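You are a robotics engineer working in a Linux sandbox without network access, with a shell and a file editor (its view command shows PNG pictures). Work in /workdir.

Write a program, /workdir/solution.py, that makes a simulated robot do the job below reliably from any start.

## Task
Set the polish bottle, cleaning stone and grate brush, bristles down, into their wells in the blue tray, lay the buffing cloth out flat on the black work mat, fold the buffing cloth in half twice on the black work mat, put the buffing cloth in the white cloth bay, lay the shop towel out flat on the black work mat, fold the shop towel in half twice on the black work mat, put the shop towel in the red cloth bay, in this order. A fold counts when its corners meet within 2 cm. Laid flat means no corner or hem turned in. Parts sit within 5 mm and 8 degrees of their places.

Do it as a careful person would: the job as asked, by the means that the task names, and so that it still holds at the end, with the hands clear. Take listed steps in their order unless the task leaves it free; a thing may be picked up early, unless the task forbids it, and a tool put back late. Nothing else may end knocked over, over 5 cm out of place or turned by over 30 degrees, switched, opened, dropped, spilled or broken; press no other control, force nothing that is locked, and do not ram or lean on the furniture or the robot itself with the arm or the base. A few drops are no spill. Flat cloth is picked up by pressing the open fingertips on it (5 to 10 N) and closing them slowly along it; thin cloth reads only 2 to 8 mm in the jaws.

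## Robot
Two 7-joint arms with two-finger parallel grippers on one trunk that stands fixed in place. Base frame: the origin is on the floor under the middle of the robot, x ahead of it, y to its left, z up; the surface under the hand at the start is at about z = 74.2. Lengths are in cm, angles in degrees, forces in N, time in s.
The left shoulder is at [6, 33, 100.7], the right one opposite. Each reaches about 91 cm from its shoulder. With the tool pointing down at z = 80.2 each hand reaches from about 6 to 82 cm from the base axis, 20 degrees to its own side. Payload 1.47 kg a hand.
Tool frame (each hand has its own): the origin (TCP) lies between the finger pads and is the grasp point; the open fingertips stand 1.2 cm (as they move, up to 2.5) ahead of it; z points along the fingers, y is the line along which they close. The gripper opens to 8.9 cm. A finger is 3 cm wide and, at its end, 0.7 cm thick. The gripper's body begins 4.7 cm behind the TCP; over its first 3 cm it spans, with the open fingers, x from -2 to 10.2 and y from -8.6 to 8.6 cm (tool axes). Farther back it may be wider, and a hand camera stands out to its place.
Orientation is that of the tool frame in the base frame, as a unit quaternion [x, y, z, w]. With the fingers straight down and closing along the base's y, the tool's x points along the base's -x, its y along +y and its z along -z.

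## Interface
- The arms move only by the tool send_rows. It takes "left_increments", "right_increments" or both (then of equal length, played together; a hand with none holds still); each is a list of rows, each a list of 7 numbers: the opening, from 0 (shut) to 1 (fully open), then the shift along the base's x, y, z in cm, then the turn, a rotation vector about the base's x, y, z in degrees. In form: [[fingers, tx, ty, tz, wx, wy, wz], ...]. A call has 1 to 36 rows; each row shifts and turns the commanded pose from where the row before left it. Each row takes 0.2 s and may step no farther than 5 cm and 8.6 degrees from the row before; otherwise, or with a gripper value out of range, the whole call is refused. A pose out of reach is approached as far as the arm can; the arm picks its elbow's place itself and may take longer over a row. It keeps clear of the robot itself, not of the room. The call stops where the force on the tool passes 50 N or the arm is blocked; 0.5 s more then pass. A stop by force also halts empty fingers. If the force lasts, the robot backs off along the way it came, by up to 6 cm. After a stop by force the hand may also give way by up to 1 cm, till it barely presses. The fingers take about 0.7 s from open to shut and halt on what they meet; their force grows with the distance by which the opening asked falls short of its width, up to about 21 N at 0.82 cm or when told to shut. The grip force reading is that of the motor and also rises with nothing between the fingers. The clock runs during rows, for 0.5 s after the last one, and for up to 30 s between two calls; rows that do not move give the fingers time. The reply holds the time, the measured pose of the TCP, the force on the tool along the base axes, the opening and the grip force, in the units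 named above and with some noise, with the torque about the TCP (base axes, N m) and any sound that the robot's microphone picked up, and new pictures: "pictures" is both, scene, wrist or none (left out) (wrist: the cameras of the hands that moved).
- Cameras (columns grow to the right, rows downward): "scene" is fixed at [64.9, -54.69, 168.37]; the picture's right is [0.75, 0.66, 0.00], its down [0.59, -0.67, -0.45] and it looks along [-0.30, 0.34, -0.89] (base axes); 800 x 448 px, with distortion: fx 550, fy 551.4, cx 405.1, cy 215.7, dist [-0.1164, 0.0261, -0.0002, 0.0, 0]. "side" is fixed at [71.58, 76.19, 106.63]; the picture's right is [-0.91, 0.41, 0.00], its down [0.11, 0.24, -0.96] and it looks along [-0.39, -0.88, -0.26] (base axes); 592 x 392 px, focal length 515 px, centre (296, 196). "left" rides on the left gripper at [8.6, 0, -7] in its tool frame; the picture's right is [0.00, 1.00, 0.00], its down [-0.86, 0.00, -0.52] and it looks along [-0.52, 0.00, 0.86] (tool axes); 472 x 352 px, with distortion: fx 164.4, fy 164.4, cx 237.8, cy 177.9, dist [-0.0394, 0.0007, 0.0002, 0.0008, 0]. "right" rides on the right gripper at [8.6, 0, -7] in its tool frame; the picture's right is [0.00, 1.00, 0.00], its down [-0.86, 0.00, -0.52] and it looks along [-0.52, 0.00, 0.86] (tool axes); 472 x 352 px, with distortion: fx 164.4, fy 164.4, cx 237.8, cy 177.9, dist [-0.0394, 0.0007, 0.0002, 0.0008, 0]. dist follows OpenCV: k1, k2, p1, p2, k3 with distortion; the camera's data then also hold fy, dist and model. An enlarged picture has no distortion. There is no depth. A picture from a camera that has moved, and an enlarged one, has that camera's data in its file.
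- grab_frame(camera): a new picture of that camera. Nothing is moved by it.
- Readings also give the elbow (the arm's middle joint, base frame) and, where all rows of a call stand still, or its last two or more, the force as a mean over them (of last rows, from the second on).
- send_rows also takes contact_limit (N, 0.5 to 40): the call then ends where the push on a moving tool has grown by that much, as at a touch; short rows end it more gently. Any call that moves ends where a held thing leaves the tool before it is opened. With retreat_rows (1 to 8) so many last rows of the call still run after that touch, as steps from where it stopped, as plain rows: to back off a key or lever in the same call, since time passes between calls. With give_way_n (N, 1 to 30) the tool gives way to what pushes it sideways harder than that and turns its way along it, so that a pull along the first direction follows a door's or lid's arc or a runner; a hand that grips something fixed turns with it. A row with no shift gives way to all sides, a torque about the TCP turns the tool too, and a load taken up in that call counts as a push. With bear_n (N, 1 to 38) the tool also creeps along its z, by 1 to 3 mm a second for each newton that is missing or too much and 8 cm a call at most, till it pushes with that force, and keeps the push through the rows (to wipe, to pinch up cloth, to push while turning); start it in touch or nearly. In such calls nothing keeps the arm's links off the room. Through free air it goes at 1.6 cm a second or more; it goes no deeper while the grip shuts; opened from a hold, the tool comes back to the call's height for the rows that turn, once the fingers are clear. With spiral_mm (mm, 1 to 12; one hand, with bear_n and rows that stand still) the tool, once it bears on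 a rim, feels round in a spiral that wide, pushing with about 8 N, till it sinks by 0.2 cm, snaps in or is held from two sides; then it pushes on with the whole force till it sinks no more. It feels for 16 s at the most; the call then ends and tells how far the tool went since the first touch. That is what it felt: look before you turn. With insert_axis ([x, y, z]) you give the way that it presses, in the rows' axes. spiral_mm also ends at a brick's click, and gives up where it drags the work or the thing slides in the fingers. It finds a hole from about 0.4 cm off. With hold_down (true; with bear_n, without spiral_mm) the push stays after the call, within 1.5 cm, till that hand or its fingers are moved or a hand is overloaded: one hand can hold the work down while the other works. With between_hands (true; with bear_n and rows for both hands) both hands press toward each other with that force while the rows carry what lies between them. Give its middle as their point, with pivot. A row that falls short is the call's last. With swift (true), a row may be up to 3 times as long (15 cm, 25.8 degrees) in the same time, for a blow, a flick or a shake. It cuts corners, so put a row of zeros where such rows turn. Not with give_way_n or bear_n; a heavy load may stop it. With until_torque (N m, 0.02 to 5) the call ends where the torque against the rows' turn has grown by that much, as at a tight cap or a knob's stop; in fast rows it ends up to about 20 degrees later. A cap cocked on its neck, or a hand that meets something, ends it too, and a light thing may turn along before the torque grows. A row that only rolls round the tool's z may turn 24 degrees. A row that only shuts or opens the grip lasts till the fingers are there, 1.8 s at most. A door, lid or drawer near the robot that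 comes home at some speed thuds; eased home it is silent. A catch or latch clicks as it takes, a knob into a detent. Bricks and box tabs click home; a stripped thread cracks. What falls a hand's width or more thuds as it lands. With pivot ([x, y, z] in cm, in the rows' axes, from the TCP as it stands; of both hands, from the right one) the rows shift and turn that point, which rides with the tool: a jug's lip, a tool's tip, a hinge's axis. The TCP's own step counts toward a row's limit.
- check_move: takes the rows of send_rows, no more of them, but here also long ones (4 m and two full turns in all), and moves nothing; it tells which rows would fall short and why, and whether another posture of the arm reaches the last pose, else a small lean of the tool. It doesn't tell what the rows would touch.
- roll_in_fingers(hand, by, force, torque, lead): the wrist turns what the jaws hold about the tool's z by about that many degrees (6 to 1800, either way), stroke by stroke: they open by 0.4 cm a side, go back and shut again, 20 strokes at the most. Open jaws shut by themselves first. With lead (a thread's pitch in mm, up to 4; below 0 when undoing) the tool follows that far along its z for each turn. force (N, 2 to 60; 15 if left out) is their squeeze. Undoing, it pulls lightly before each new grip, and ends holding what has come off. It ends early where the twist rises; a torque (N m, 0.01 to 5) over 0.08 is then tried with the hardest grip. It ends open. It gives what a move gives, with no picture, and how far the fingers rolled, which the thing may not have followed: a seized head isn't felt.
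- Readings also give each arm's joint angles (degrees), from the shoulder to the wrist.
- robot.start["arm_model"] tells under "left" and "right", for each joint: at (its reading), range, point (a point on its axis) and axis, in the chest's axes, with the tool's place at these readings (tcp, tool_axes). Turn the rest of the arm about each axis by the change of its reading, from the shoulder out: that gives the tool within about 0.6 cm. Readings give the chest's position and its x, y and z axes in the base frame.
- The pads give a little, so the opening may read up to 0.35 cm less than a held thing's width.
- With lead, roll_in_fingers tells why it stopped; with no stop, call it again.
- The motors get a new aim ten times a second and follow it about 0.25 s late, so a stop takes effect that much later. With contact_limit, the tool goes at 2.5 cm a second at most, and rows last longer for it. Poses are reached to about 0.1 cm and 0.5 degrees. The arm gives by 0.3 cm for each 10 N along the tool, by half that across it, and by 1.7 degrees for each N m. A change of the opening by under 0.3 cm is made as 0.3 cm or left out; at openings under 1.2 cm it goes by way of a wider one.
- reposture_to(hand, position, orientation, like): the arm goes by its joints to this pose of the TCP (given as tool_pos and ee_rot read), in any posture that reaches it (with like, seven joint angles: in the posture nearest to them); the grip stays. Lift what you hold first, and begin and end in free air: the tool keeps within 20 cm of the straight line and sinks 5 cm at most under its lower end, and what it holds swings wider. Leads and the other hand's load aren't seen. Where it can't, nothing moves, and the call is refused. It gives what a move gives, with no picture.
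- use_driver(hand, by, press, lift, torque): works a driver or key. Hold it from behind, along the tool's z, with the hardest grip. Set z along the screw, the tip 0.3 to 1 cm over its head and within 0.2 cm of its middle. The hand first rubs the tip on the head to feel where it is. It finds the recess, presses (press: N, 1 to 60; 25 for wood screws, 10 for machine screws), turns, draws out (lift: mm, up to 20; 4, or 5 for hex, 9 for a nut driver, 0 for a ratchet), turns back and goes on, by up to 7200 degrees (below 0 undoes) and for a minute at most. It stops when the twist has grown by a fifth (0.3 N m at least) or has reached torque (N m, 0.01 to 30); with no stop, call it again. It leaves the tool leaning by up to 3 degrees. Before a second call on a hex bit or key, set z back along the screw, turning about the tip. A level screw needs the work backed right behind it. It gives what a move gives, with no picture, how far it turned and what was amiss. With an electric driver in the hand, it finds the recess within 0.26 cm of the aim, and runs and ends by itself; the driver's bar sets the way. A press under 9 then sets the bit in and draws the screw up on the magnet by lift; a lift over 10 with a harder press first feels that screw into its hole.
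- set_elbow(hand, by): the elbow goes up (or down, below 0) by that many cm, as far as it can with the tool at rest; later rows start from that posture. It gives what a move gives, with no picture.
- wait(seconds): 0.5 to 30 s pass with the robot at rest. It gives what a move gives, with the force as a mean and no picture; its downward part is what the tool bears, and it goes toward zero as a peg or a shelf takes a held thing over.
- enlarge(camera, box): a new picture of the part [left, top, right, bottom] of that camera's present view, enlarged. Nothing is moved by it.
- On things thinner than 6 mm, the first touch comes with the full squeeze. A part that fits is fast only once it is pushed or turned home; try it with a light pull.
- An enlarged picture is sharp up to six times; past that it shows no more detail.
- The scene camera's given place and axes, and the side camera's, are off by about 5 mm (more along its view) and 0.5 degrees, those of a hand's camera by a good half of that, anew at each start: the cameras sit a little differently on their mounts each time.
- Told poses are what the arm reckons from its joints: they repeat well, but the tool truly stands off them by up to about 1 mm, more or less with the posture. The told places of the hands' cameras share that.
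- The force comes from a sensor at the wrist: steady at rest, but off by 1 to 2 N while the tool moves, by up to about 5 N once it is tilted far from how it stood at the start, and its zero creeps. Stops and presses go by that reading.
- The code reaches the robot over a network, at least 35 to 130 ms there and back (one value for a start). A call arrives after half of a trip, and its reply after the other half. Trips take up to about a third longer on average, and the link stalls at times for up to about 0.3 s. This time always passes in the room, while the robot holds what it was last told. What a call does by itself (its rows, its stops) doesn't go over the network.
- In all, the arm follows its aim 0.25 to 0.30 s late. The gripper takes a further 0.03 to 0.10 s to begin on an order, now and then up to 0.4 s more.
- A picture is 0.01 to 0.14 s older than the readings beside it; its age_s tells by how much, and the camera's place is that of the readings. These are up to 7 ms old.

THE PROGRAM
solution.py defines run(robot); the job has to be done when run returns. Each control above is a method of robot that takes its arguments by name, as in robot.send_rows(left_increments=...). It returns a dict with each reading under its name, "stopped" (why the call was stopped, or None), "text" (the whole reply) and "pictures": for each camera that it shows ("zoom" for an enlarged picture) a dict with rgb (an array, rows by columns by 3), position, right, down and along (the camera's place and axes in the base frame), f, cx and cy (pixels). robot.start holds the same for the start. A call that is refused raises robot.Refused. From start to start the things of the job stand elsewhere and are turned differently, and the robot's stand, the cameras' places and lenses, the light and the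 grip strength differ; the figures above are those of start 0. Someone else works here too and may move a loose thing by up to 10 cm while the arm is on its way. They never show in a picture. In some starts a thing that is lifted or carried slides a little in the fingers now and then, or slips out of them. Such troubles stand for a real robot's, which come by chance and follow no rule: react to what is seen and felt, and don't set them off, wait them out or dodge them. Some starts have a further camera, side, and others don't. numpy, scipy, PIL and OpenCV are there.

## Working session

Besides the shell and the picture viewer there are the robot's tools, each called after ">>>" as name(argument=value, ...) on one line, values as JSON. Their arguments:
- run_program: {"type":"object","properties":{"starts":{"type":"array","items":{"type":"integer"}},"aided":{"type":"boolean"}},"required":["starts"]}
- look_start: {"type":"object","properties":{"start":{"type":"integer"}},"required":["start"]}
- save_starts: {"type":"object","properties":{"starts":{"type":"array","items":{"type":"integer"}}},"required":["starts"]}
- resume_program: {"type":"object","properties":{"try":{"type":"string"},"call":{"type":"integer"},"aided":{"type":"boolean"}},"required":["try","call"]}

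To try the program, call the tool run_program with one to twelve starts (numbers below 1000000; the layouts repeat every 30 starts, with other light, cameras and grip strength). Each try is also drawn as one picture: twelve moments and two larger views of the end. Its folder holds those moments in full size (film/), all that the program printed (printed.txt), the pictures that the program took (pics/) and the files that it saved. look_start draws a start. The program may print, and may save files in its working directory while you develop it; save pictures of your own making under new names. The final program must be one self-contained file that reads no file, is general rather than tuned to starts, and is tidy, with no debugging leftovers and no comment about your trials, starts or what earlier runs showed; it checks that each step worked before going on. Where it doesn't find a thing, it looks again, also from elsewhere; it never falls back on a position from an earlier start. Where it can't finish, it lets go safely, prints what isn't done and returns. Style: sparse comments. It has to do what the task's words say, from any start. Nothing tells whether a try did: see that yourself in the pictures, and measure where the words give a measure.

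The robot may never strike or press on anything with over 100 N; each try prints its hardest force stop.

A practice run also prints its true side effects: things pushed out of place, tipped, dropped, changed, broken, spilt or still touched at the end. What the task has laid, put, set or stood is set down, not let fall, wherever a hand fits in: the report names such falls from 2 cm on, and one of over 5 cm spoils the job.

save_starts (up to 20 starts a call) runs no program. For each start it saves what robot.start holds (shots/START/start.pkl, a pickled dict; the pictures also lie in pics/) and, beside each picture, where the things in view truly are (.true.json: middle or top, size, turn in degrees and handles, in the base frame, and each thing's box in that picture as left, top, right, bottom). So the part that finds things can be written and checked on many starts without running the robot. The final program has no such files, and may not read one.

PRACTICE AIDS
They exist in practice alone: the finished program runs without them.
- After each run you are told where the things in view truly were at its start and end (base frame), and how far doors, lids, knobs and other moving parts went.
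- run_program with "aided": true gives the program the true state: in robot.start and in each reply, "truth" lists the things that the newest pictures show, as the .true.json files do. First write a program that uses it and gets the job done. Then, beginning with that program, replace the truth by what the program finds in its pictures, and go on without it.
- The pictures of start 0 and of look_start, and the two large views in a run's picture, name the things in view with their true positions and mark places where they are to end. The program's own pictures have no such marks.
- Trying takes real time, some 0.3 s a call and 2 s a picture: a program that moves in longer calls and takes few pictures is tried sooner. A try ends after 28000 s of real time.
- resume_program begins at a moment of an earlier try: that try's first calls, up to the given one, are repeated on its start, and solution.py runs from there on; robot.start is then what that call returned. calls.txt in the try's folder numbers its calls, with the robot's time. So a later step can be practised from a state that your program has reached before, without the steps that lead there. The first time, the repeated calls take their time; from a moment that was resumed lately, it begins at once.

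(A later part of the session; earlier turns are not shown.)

View /workdir/view/m.png

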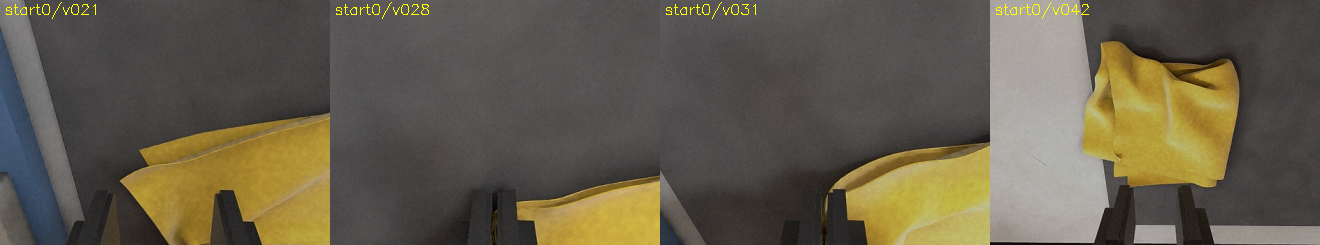

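```bash
cd /workdir; ls; wc -l src/*; cat src/p6_cloth.py
```

```text
dev
pics
runs
shots
solution.py
src
start0
view
   42 src/p0_head.py
  270 src/p1_vision.py
   46 src/p2_things.py
  149 src/p3_body.py
  335 src/p4_parts.py
   62 src/p5_sheets.py
  237 src/p6_cloth.py
 1141 total


# ---------------------------------------------------------------- handling cloth

INSET, END_INSET, BITES = 1.7, 1.7, {1: 3.3, 2: 3.4, 4: 3.6}
AHEAD = vec(1, 0)


class Grip:
    """A pinch at a cloth's edge: one finger rests on the cloth, the other sweeps the edge toward it."""

    def __init__(self, edge, out, yaw, layers=1, draw=0):
        self.edge, self.out, self.yaw, self.layers, self.draw = edge, out, yaw, layers, draw
        self.bite = BITES[layers]
        self.widths = np.linspace(self.bite + 1.3, .7, 10)

    def station(self, width, above=0):
        """The hand leans just enough for the outer finger to reach the floor beside the cloth."""
        drop, steepest = {1: (.11, 2.5), 2: (.19, 6), 4: (.25, 4.5)}[self.layers]
        lean = -self.out * min(np.degrees(drop / (width + .7)), steepest)
        _, across, along = tool_axes(self.yaw, lean).T
        pad = vec(self.edge - self.out * self.bite, MAT - .1 + drop + above)
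        place = pad - along * finger_reach(width) + across * np.sign(across[:2] @ self.out) * width / 2
        return dict(to=place, yaw=self.yaw, lean=lean, width=width)

    def sweep(self):
        stations = [self.station(width) for width in self.widths]
        return [dict(rows=3)] + [dict(by=vec(-self.out * self.draw, 0), rows=5)] * (self.draw > 0) + [dict(by=(b['to'] - a['to']) * (1, 1, 0), lean=b['lean'], width=b['width']) for a, b in zip(stations, stations[1:])]


class Folder(Bench):
    def __init__(self, robot):
        super().__init__(robot)
        self.last_seen = None

    def work_spot(self):
        """Where the middle of a spread cloth is best: on the mat, in easy reach, and away from the bottle."""
        x, y = self.mat.place[:2]
        return vec(np.clip(47, x - 1, x + 4), y + 1.2)

    def see(self, cloth, views, around):
        low = np.maximum(around - 26, self.mat.place[:2] - (23, 50))
        high = np.minimum(around + 26, self.mat.place[:2] + (40, 59))
        return find_sheet(cloth, views, Grid(low, high, .15), MAT + .1)

    def look_over(self, around, height):
        x = np.clip(around[0], 40, 56)
        if around[1] > self.mat.place[1] + 12:
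            self.make_way('left')
            goals = {'left': (vec(x, around[1], height + 8), 270)}
        else:
            y = max(around[1], self.mat.place[1] - 8)
            goals = {'left': (vec(x, y + 12, height), 270), 'right': (vec(x, y - 12, height), -90)}
        self.fly(goals, 90)
        return [self.look(hand) for hand in goals]

    def inspect(self, cloth):
        """The cloth's whole outline, sought first where it was last known to be."""
        mat = self.mat.place[:2]
        for around in (self.last_seen, mat + (0, 34), mat, mat + (14, 36), mat + (0, 18), mat - (0, 15)):
            views = []
            for height in (94, 97, 100):
                views = views + self.look_over(around, height)
                sheet = self.see(cloth, views, around)
                if not sheet:
                    break
                around = self.last_seen = sheet.centre
                if sheet.is_whole:
                    return sheet
        raise Trouble(f'the {cloth.name} is not to be found')

    def aim(self, cloth, sheet, grips_on):
        """Hovers over the grips that grips_on names for an outline, and returns them as seen from there."""
        grips = grips_on(sheet)
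        self.fly({h: (vec(g.station(4)['to'][:2], 86), g.yaw) for h, g in grips.items()}, 86)
        closer = self.see(cloth, sheet.views + [self.look(h) for h in grips], sheet.centre)
        if not closer or max(norm(grips[h].edge - g.edge) for h, g in grips_on(closer).items()) > 1.5:
            raise Trouble('the cloth is not where it was')
        return grips_on(closer)

    def pinch(self, grips):
        self.move({h: [g.station(g.widths[0], above) for above in (4, .8)] for h, g in grips.items()})
        self.move({h: [dict(g.station(g.widths[0], .25), rows=2), dict(rows=1)] for h, g in grips.items()})
        self.move({h: g.sweep() for h, g in grips.items()}, bear_n=6)
        self.move({h: [dict(by=-.22 * self.axes(h)[:, 2], rows=2)] for h in grips})
        loose = list(grips)
        for _ in range(4):
            self.move({h: [dict(width=0)] for h in loose})
            loose = [h for h in loose if self.now[h + '_gripper_force'] < 11]
            if not loose:
                break
            self.move({h: [dict(width=self.opening(h) + .4)] for h in loose})
        self.check_pinch(grips)

    def check_pinch(self, hands):
        if any(self.opening(h) < .08 or self.width[h] > 0 for h in hands):
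            raise Trouble('the cloth is not in the fingers')

    def corner_grip(self, sheet, side, end, yaw, layers=1, inset=INSET):
        """The grip on that side of the outline, at its first (0) or second (1) corner."""
        out = sheet.outs[side]
        place = sheet.corners[(side + end) % 4] + leftward(out) * inset * (1 - 2 * end)
        return Grip(sheet.edge(place, out), out, yaw + wrap(bearing(out) + 90 - yaw, 180), layers)

    def far_grips(self, sheet):
        return {'right': self.corner_grip(sheet, 1, 0, -90), 'left': self.corner_grip(sheet, 1, 1, 270)}

    def tighten(self, most):
        """Draws the hem between the hands straight, and returns half their distance."""
        along = unit(self.place('left') - self.place('right'))
        self.move({h: [dict(by=SIDE[h] * along * most / 2, rows=int(most / .25))] for h in HANDS}, contact_limit=2)
        pull = (self.force('right') - self.force('left')) @ along / 2
        self.move({h: [dict(by=-SIDE[h] * along * np.clip((pull - .5) * .04, 0, .3), rows=2)] for h in HANDS})
        self.check_pinch(HANDS)
        return norm(self.place('left') - self.place('right')) / 2

    def carry_hem(self, half, stations, **options):
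        """Moves the hem between the hands through stations of its middle, its outward bearing, and a lean along that."""
        paths = {h: [] for h in HANDS}
        for middle, angle, lean in stations:
            for h, yaw in zip(HANDS, (270, -90)):
                place = middle + vec(leftward(toward(angle)), 0) * SIDE[h] * half
                paths[h].append(dict(to=place, yaw=yaw + angle, lean=toward(angle) * lean + reaching_lean(h, place) * (place[2] > 85)))
        self.move(paths, **options)
        self.check_pinch(HANDS)

    def press_drag(self, strokes, shift=None, layers=1):
        """Shut fingers come down on the cloth along their stations, press on it, and draw it along."""
        touch = MAT + finger_reach(0) - .1 + .1 * layers
        paths = {h: [dict(to=vec(xy, touch + up), yaw=yaw, lean=(0, 0), width=0, rows=2) for xy, up in way] for h, (way, yaw) in strokes.items()}
        self.move({h: [dict(path[0], z=80)] + path for h, path in paths.items()})
        self.move({h: [dict(rows=2)] + ([dict(by=vec(shift[h], 0), rows=int(2 * norm(shift[h])) + 1)] if shift else []) for h in strokes}, bear_n=3)
        self.move({h: [dict(by=.6 * UP, rows=2), dict(z=80)] for h in strokes}, may_empty=True)

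    def slip_off(self, hands):
        self.move({h: [dict(width=1.8, rows=2), dict(by=-3 * self.axes(h)[:, 2], rows=2), dict(z=82, lean=(0, 0))] for h in hands}, may_empty=True)

    def shortfall(self, sheet):
        return -spare_reach('right', self.far_grips(sheet)['right'].station(4)['to'])

    def fetch(self, cloth, sheet):
        """Draws the far hem toward the right hand's reach with a left fingertip, which must not cross the mat's edge."""
        self.make_way('left')
        need, (x, y) = self.shortfall(sheet) + 1.5, self.mat.place[:2]
        spot = sheet.edge(sheet.corners[[NEAR_LEFT, NEAR_RIGHT]].mean(0), sheet.outs[3]) - sheet.outs[3] * 1.1
        shift = vec(max(max(29, x - 20) - spot[0], -need / .6 - CLOTH + sheet.sides[0]), min(y + 19 - sheet.rim[:, 1].min(), 0))
        if shift[0] > -3:
            spot = sheet.corners[FAR_RIGHT] - 2.2 * (sheet.outs[0] + sheet.outs[1])
            aside = np.clip(sheet.corners[FAR_RIGHT][1] - y - 17.5, 0, need / .75)
            shift = -vec(np.clip((need - aside * .75) / .6, 0, max(sheet.sides[0] - 21, 1)), aside)
        self.fly({'left': (vec(spot, 86), 270)}, 86)
        self.press_drag({'left': ([(spot, 0)], 270)}, {'left': shift})
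        self.last_seen = sheet.centre + shift * .8

    def spread(self, cloth, sheet):
        """Lifts the cloth by its far corners till it hangs free, and lays it out trailing."""
        self.pinch(self.aim(cloth, sheet, self.far_grips))
        self.move({h: [dict(by=vec(-sheet.outs[1], 3))] for h in HANDS}, step=2)
        half = self.tighten(3)
        spot = self.last_seen = self.work_spot()
        middle, angle = (self.place('left') + self.place('right')) / 2, bearing(self.place('left') - self.place('right')) - 90
        self.carry_hem(half, [(vec(max(middle[0] - 10, 36), middle[1] - 2, 104), angle, 0), (vec(spot - (17, 0), 104), 0, 0)], step=3)
        self.carry_hem(half, [(vec(spot + (x, 0), z), 0, lean) for x, z, lean in TRAIL], step=2)
        self.slip_off(HANDS)

    def iron(self, sheet):
        """Presses out the arch that the pinch leaves along the far hem, and takes up the slack at the near corners."""
        out = sheet.outs[1]
        for marks in ((.065, .66), (.34, .935)):
            edges = [sheet.edge(sheet.corners[FAR_RIGHT] + leftward(out) * mark * sheet.sides[1], out) for mark in marks]
            self.press_drag({h: ([(edge - out * inward, up) for inward, up in ((.7, 1.6), (1.2, .7), (1.5, .15))], yaw + bearing(out))
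                             for h, yaw, edge in zip(('right', 'left'), (-90, 270), edges)})
        spots = {h: sheet.corners[k] - 2 * (sheet.outs[k] + sheet.outs[k - 1]) for h, k in (('right', NEAR_RIGHT), ('left', NEAR_LEFT))}
        self.press_drag({h: ([(spots[h], .15)], self.yaw(h)) for h in HANDS}, {h: -1.6 * out + .4 * SIDE[h] * leftward(out) for h in HANDS})

    def smooth_off(self, ahead, length, heights):
        """Lets a turned-over edge go, strokes it open with the trailing fingers, and presses it down to these heights."""
        low = {h: MAT + finger_reach(2.4) + height for h, height in zip(HANDS, heights)}
        self.move({h: [dict(by=vec(ahead * .8, 0), width=2.4, rows=2),
                       dict(by=vec(ahead * (length - 2.2), 0), z=low[h] + 1, lean=self.lean(h) - ahead * (self.lean(h) @ ahead), rows=3),
                       dict(by=vec(ahead * 1.2, 0), z=low[h] + .4, rows=3), dict(by=vec(ahead * .2, 0), z=low[h], rows=3), dict(rows=2),
                       dict(by=vec(ahead * .3, 1), rows=2), dict(z=82)] for h in HANDS}, may_empty=True)

    def first_fold(self, cloth, sheet):
        """Far corners onto near corners."""
        self.pinch(self.aim(cloth, sheet, self.far_grips))
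        self.move({h: [dict(by=vec(-sheet.outs[1] * 1.5, 3))] for h in HANDS}, step=2)
        half = self.tighten(1.5)
        goal, out = sheet.corners[[NEAR_LEFT, NEAR_RIGHT]].mean(0), sheet.outs[3]
        self.last_seen = goal - out * CLOTH / 4
        self.carry_hem(half, [(vec(goal - out * s, z), bearing(-out), lean) for s, z, lean in FLIP], step=2)
        self.smooth_off(out, 3.5, (.15, .15))

    def second_fold(self, cloth, sheet, flat):
        """Right end onto left end. The hands lean apart, to have room so close together."""
        start, goal = (min(flat.corners[k], sheet.corners[k], key=lambda c: norm(c - sheet.corners[k]) or 1.6) for k in (NEAR_RIGHT, NEAR_LEFT))
        out, far = sheet.outs[0], leftward(sheet.outs[0])
        self.fly({'left': (vec(sheet.corners[FAR_RIGHT] + far * 4 - out * 12, 90), bearing(far) + 180), 'right': (vec(start + far * END_INSET - out, 86), bearing(far))}, 86)
        near = self.aim(cloth, sheet, lambda s: {'right': Grip(s.edge(start + far * END_INSET, out), out, bearing(far), 2)})
        self.go('right', dict(by=vec(-far * 4, 6)))
        place = sheet.corners[FAR_RIGHT] - far * 1.8
        self.pinch(self.aim(cloth, sheet, lambda s: {'left': Grip(s.edge(place, out), out, bearing(far) + 180, 2)}))
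        self.go('left', dict(by=vec(far * .65, .5), lean=-far * 15, rows=3))
        self.go('right', dict(near['right'].station(4), z=84))
        HOOK(self, 'left')
        self.pinch(near)
        HOOK(self, 'right')
        inset = (self.place('right')[:2] - start) @ far
        leans = {'left': -14, 'right': 12}
        self.move({h: [dict(by=vec(-out - far * (.6 if h == 'right' else .1), 3 - .5 * (h == 'left')), lean=far * leans[h])] for h in HANDS}, step=2)
        HOOK(self, 'up')
        insets = {h: inset + .3 + (self.place(h) - self.place('right'))[:2] @ far for h in HANDS}
        out, far = sheet.outs[2], -leftward(sheet.outs[2])
        self.last_seen = sheet.centre + out * CLOTH / 4
        self.move({h: [dict(to=vec(goal + far * insets[h] - out * s, z), yaw=bearing(far) + 180 * (h == 'left'), lean=far * leans[h] - out * lean)
                       for s, z, lean in FLIP] for h in HANDS}, step=2)
        self.check_pinch(HANDS)
        self.smooth_off(out, 3.9, (1.2, .45))
        self.move({h: [dict(by=vec(-far * leans[h] / 3, 4), lean=(0, 0))] for h in HANDS})

    def put_away(self, cloth, sheet):
        """Lifts the packet by its last crease, and draws it in over the bay's outer wall so that it lies down in one piece."""
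        self.park('left')
        out = sheet.outs[0]
        self.pinch(self.aim(cloth, sheet, lambda s: {'right': Grip(s.edge(s.corners[:2].mean(0), out), out, bearing(out) - 90 * np.sign(cloth.bay[0]), 4)}))
        self.go('right', *[dict(by=vec(-out * back, up), lean=(0, 0)) for back, up in ((1.5, 4.5), (3.5, 4), (4, 2.5), (1, 4))], step=2)
        bay, outward = self.in_tray(cloth.bay)[:2], self.tray.axes[:2, 0] * np.sign(cloth.bay[0])
        self.last_seen = bay
        self.go('right', dict(z=103), dict(to=vec(max(bay[0], 40), bay[1] + 4, 103), yaw=bearing(self.tray.axes[:, 0]) - 270), step=3)
        self.go('right', *[dict(to=vec(bay + outward * s, z), lean=outward * lean) for s, z, lean in SLIDE_IN], step=1.5)
        self.check_pinch(['right'])
        self.go('right', dict(by=vec(-outward * .8, .3), width=2.4, rows=2), dict(by=vec(-outward, 2), rows=3), dict(by=3 * UP), dict(z=92, lean=(0, 0)), may_empty=True)


TRAIL = ((-12, 101.5, 0), (5.6, 84, 10), (9.6, 79.3, 28), (10.2, 77.1, 35))
FLIP = ((20.8, 83.5, 0), (15.9, 86.5, 0), (9.9, 85, 5), (6, 80.5, 12), (2.3, 78.3, 12))
SLIDE_IN = ((8, 99, 15), (11, 94, 30), (10, 90, 30), (3.5, 85.5, 30), (-1, 81.5, 30), (-6, 77.8, 30))
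```

```bash
cd /workdir; cat src/p0_head.py src/p3_body.py src/p5_sheets.py
```

```text
"""Packs the grill care kit: three parts into their wells, two cloths folded twice into their bays."""
import cv2
import numpy as np
from scipy.spatial.transform import Rotation

HANDS = ('left', 'right')
TABLE, MAT, STRIP, WELL_FLOOR, TRAY_TOP = 74.0, 74.2, 76.35, 74.4, 77.0
UP = np.array([0., 0., 1.])


class Trouble(Exception):
    """A step could not be done."""


def vec(*v):
    return np.hstack(v).astype(float)


def norm(v):
    return float(np.linalg.norm(v))


def unit(v):
    return np.asarray(v, float) / max(norm(v), 1e-9)


def bearing(v):
    return float(np.degrees(np.arctan2(v[1], v[0])))


def toward(angle):
    return vec(np.cos(np.radians(angle)), np.sin(np.radians(angle)))


def turn(*rotvec):
    return Rotation.from_rotvec(vec(*rotvec), degrees=True).as_matrix()


def wrap(angle, period=360):
    return (angle + period / 2) % period - period / 2


# ---------------------------------------------------------------- the arms

SHOULDER = {'left': vec(6, 33), 'right': vec(6, -33)}
SIDE = {'left': 1, 'right': -1}
FULL_WIDTH = 8.9
FINGERS_DOWN = np.diag([-1., 1., -1.])


def tool_axes(yaw, lean=(0, 0)):
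    """Yaw 0 has the camera toward the robot; lean is the level vector, in degrees, along which the fingers point."""
    return turn(lean[1], -lean[0], 0) @ turn(0, 0, yaw) @ FINGERS_DOWN


def finger_reach(width):
    """How far the fingertips stand ahead of the TCP."""
    return np.sqrt(5.4 ** 2 - (max(width - 1.9, 0) / 2) ** 2) - 2.88


def spare_reach(hand, place):
    """How much farther the upright tool could go from its shoulder."""
    return np.sqrt(72.3 ** 2 - max(place[2] - 77, 0) ** 2) - norm(place[:2] - SHOULDER[hand])


def reaching_lean(hand, place):
    return unit(place[:2] - SHOULDER[hand]) * np.clip((1 - spare_reach(hand, place)) / .38, 0, 35)


def wrist_yaw(hand, place, yaw, period=360, near=None):
    """The yaw, among those that differ by the period, that the wrist reaches best."""
    middle = bearing(place[:2] - SHOULDER[hand]) + SIDE[hand] * 172
    options = [yaw + k * period for k in range(-12, 13)]
    allowed = [a for a in options if abs(a - middle) < 168] or [min(options, key=lambda a: abs(a - middle))]
    return min(allowed, key=lambda a: abs(a - (middle if near is None else near)))


class Body:
    def __init__(self, robot):
        self.robot, self.now = robot, robot.start
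        self.width = {h: self.opening(h) if self.opening(h) > 5 else 0 for h in HANDS}
        self.mounts = {h: Mount() for h in HANDS}

    def place(self, hand):
        return vec(self.now[hand + '_tool_pos'])

    def axes(self, hand):
        return Rotation.from_quat(self.now[hand + '_ee_rot']).as_matrix()

    def opening(self, hand):
        return self.now[hand + '_opening']

    def force(self, hand):
        return vec(self.now[hand + '_ft_force'])

    def lean(self, hand):
        z = self.axes(hand)[:, 2]
        return unit(z[:2]) * np.degrees(np.arctan2(norm(z[:2]), -z[2]))

    def yaw(self, hand):
        lean = self.lean(hand)
        yaw = bearing(-turn(-lean[1], lean[0], 0) @ self.axes(hand)[:, 0])
        wound = bearing(self.place(hand)[:2] - SHOULDER[hand]) + SIDE[hand] * (171 + self.now[hand + '_joint angles'][6])
        return wound + wrap(yaw - wound)

    def call(self, control, **arguments):
        try:
            self.now = getattr(self.robot, control)(**arguments)
        except self.robot.Refused as refusal:
            raise Trouble(f'{control} was refused: {refusal}')
        return self.now

    def look(self, hand):
        picture = self.robot.grab_frame(camera=hand)['pictures'][hand]
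        return View(picture, self.mounts[hand], self.opening(hand))

    def plan(self, paths, step, spin):
        """Rows for each hand's stations, which may give: to, by, z, yaw, lean, width and the least number of rows."""
        at = {h: dict(to=self.place(h), yaw=self.yaw(h), lean=self.lean(h), width=self.width[h]) for h in paths}
        rows = {h: [] for h in paths}
        for index in range(max(map(len, paths.values()))):
            goal, count = {}, 1
            for h, path in paths.items():
                station = path[index] if index < len(path) else {}
                g = goal[h] = {key: station.get(key, value) for key, value in at[h].items()}
                g['to'], g['lean'] = vec(g['to']) + station.get('by', 0), vec(g['lean'])
                g['to'][2] = station.get('z', g['to'][2])
                swing = abs(g['yaw'] - at[h]['yaw']) + norm(g['lean'] - at[h]['lean'])
                count = max(count, station.get('rows', 1), int(np.ceil(max(norm(g['to'] - at[h]['to']) / step, swing / spin) - .02)))
            for h, g in goal.items():
                poses = [{key: value + (g[key] - value) * k / count for key, value in at[h].items()} for k in range(count + 1)]
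                for a, b in zip(poses, poses[1:]):
                    twist = Rotation.from_matrix(tool_axes(b['yaw'], b['lean']) @ tool_axes(a['yaw'], a['lean']).T)
                    rows[h].append(vec(np.clip(b['width'] / FULL_WIDTH, 0, 1), b['to'] - a['to'], twist.as_rotvec(degrees=True)).tolist())
            at = goal
        return rows, at

    def move(self, paths, step=4.5, spin=8.2, may_empty=False, **options):
        """Moves the hands together; tells whether a touch ended it, and raises Trouble for any other early end."""
        rows, goal = self.plan(paths, step, spin)
        for first in range(0, max(map(len, rows.values())), 36):
            self.call('send_rows', **{h + '_increments': r[first:first + 36] for h, r in rows.items()}, **options)
            self.width.update({h: r[first:first + 36][-1][0] * FULL_WIDTH for h, r in rows.items()})
            stop = self.now['stopped']
            if stop and 'as much as was asked' in stop:
                return True
            if stop and may_empty and 'left the tool' in stop:
                return False
            if stop:
                raise Trouble(stop)
        free = slice(2) if 'bear_n' in options else slice(3)
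        if any(norm((self.place(h) - g['to'])[free]) > 1.2 for h, g in goal.items()):
            raise Trouble('a hand fell short of its place')
        return False

    def go(self, hand, *stations, **options):
        return self.move({hand: stations}, **options)

    def can(self, paths):
        rows = self.plan(paths, 60, 45)[0]
        try:
            return 'every row is in reach' in self.robot.check_move(**{h + '_increments': r for h, r in rows.items()})['text']
        except self.robot.Refused:
            return False

    def raise_elbow(self, hand):
        """Brings the arm back into the upright plane through its hand: clear of the walls and of its joints' ends."""
        joints = self.now[hand + '_joint angles']
        if abs(joints[2]) > 35 or abs(joints[4]) > 15:
            like = [bearing(self.place(hand)[:2] - SHOULDER[hand]), joints[1] * np.cos(np.radians(joints[2])), 0, joints[3], 0, *joints[5:]]
            try:
                self.call('reposture_to', hand=hand, position=self.place(hand).tolist(), orientation=self.now[hand + '_ee_rot'], like=like)
            except Trouble as trouble:
                log('REPOSTURE', trouble)

    def fly(self, goals, height=92):
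        """Takes empty hands, over everything on the table, to their goals: a place and a yaw each."""
        paths = {}
        for h, (place, yaw) in goals.items():
            here, there = self.place(h), vec(place[:2], max(place[2], height))
            rise = vec(here[:2], max(here[2], height))
            paths[h] = [dict(to=rise, lean=reaching_lean(h, rise)), dict(to=there, yaw=yaw, lean=reaching_lean(h, there))]
            if place[2] < height:
                paths[h].append(dict(to=place, lean=reaching_lean(h, place)))
        if all(self.place(h)[2] > height - .5 for h in goals):
            paths = {h: path[1:] for h, path in paths.items()}
        self.move(paths)
        for h in goals:
            self.raise_elbow(h)




# ---------------------------------------------------------------- cloths as seen

CLOTH = 27.8
NEAR_RIGHT, FAR_RIGHT, FAR_LEFT, NEAR_LEFT = range(4)


class Cloth:
    def __init__(self, name, tint, bay):
        self.name, self.tint, self.bay = name, tint, bay


CLOTHS = (Cloth('buffing cloth', 'yellow', WHITE_BAY), Cloth('shop towel', 'green', RED_BAY))


def leftward(v):
    return vec(-v[1], v[0])


class Sheet:
    """A cloth's outline from above. Side k runs counter-clockwise from corner k to the next."""

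    def __init__(self, rim, views, is_whole):
        self.rim, self.views, self.is_whole = rim, views, is_whole
        self.area = cv2.contourArea(np.float32(rim))
        box = cv2.boxPoints(cv2.minAreaRect(np.float32(rim)))
        self.centre = vec(box.mean(0))
        tips = sorted(box, key=lambda p: (bearing(p - self.centre) + 180) % 360)
        for k in list(range(4)) * 3:
            tips[k] = rim[(rim @ leftward(tips[k - 1] - tips[(k + 1) % 4])).argmax()]
        self.tips = np.roll(tips, -np.argmin(np.sum(tips, 1)), 0)
        self.outs = np.array([-leftward(unit(self.tips[(k + 1) % 4] - self.tips[k])) for k in range(4)])
        self.corners = np.array([self.full_corner(k) for k in range(4)])
        self.sides = np.linalg.norm(np.roll(self.corners, -1, 0) - self.corners, axis=1)
        self.gaps = np.array([np.linalg.norm(rim - corner, axis=1).min() for corner in self.corners])

    def full_corner(self, k):
        """Where the corner would be if none of it were turned in."""
        near, outs = self.rim[np.linalg.norm(self.rim - self.tips[k], axis=1) < 5], self.outs[[k - 1, k]]
        return np.linalg.lstsq(outs, (near @ outs.T).max(0), rcond=.05)[0]

    def edge(self, place, out):
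        """The outermost point of the cloth in front of a finger at this place."""
        ahead = self.rim[np.abs((self.rim - place) @ leftward(out)) < 1.2]
        return place + out * ((ahead - place) @ out).max() if len(ahead) else place


def find_sheet(cloth, views, grid, z):
    shown, weights = np.zeros(grid.shape), np.zeros(grid.shape)
    for view in views:
        rgb, seen = view.plan(grid, z)
        weight = seen / (((grid.xy - view.place[:2]) ** 2).sum(-1) + (view.place[2] - z) ** 2) ** 3
        shown, weights = shown + weight * colour(cloth.tint, rgb), weights + weight
    mask = cv2.morphologyEx(np.uint8(shown > .6 * weights), cv2.MORPH_CLOSE, np.ones((5, 5)))
    contours = cv2.findContours(mask, cv2.RETR_EXTERNAL, cv2.CHAIN_APPROX_NONE)[0]
    rim = max(contours, key=cv2.contourArea, default=None)
    if rim is None or cv2.contourArea(rim) * grid.cell ** 2 < 20:
        return None
    columns, rows = rim[:, 0].T
    is_whole = cv2.erode(np.uint8(weights > 0), np.ones((5, 5)))[rows, columns].all()
    return Sheet(grid.xy[rows, columns], views, is_whole)
```

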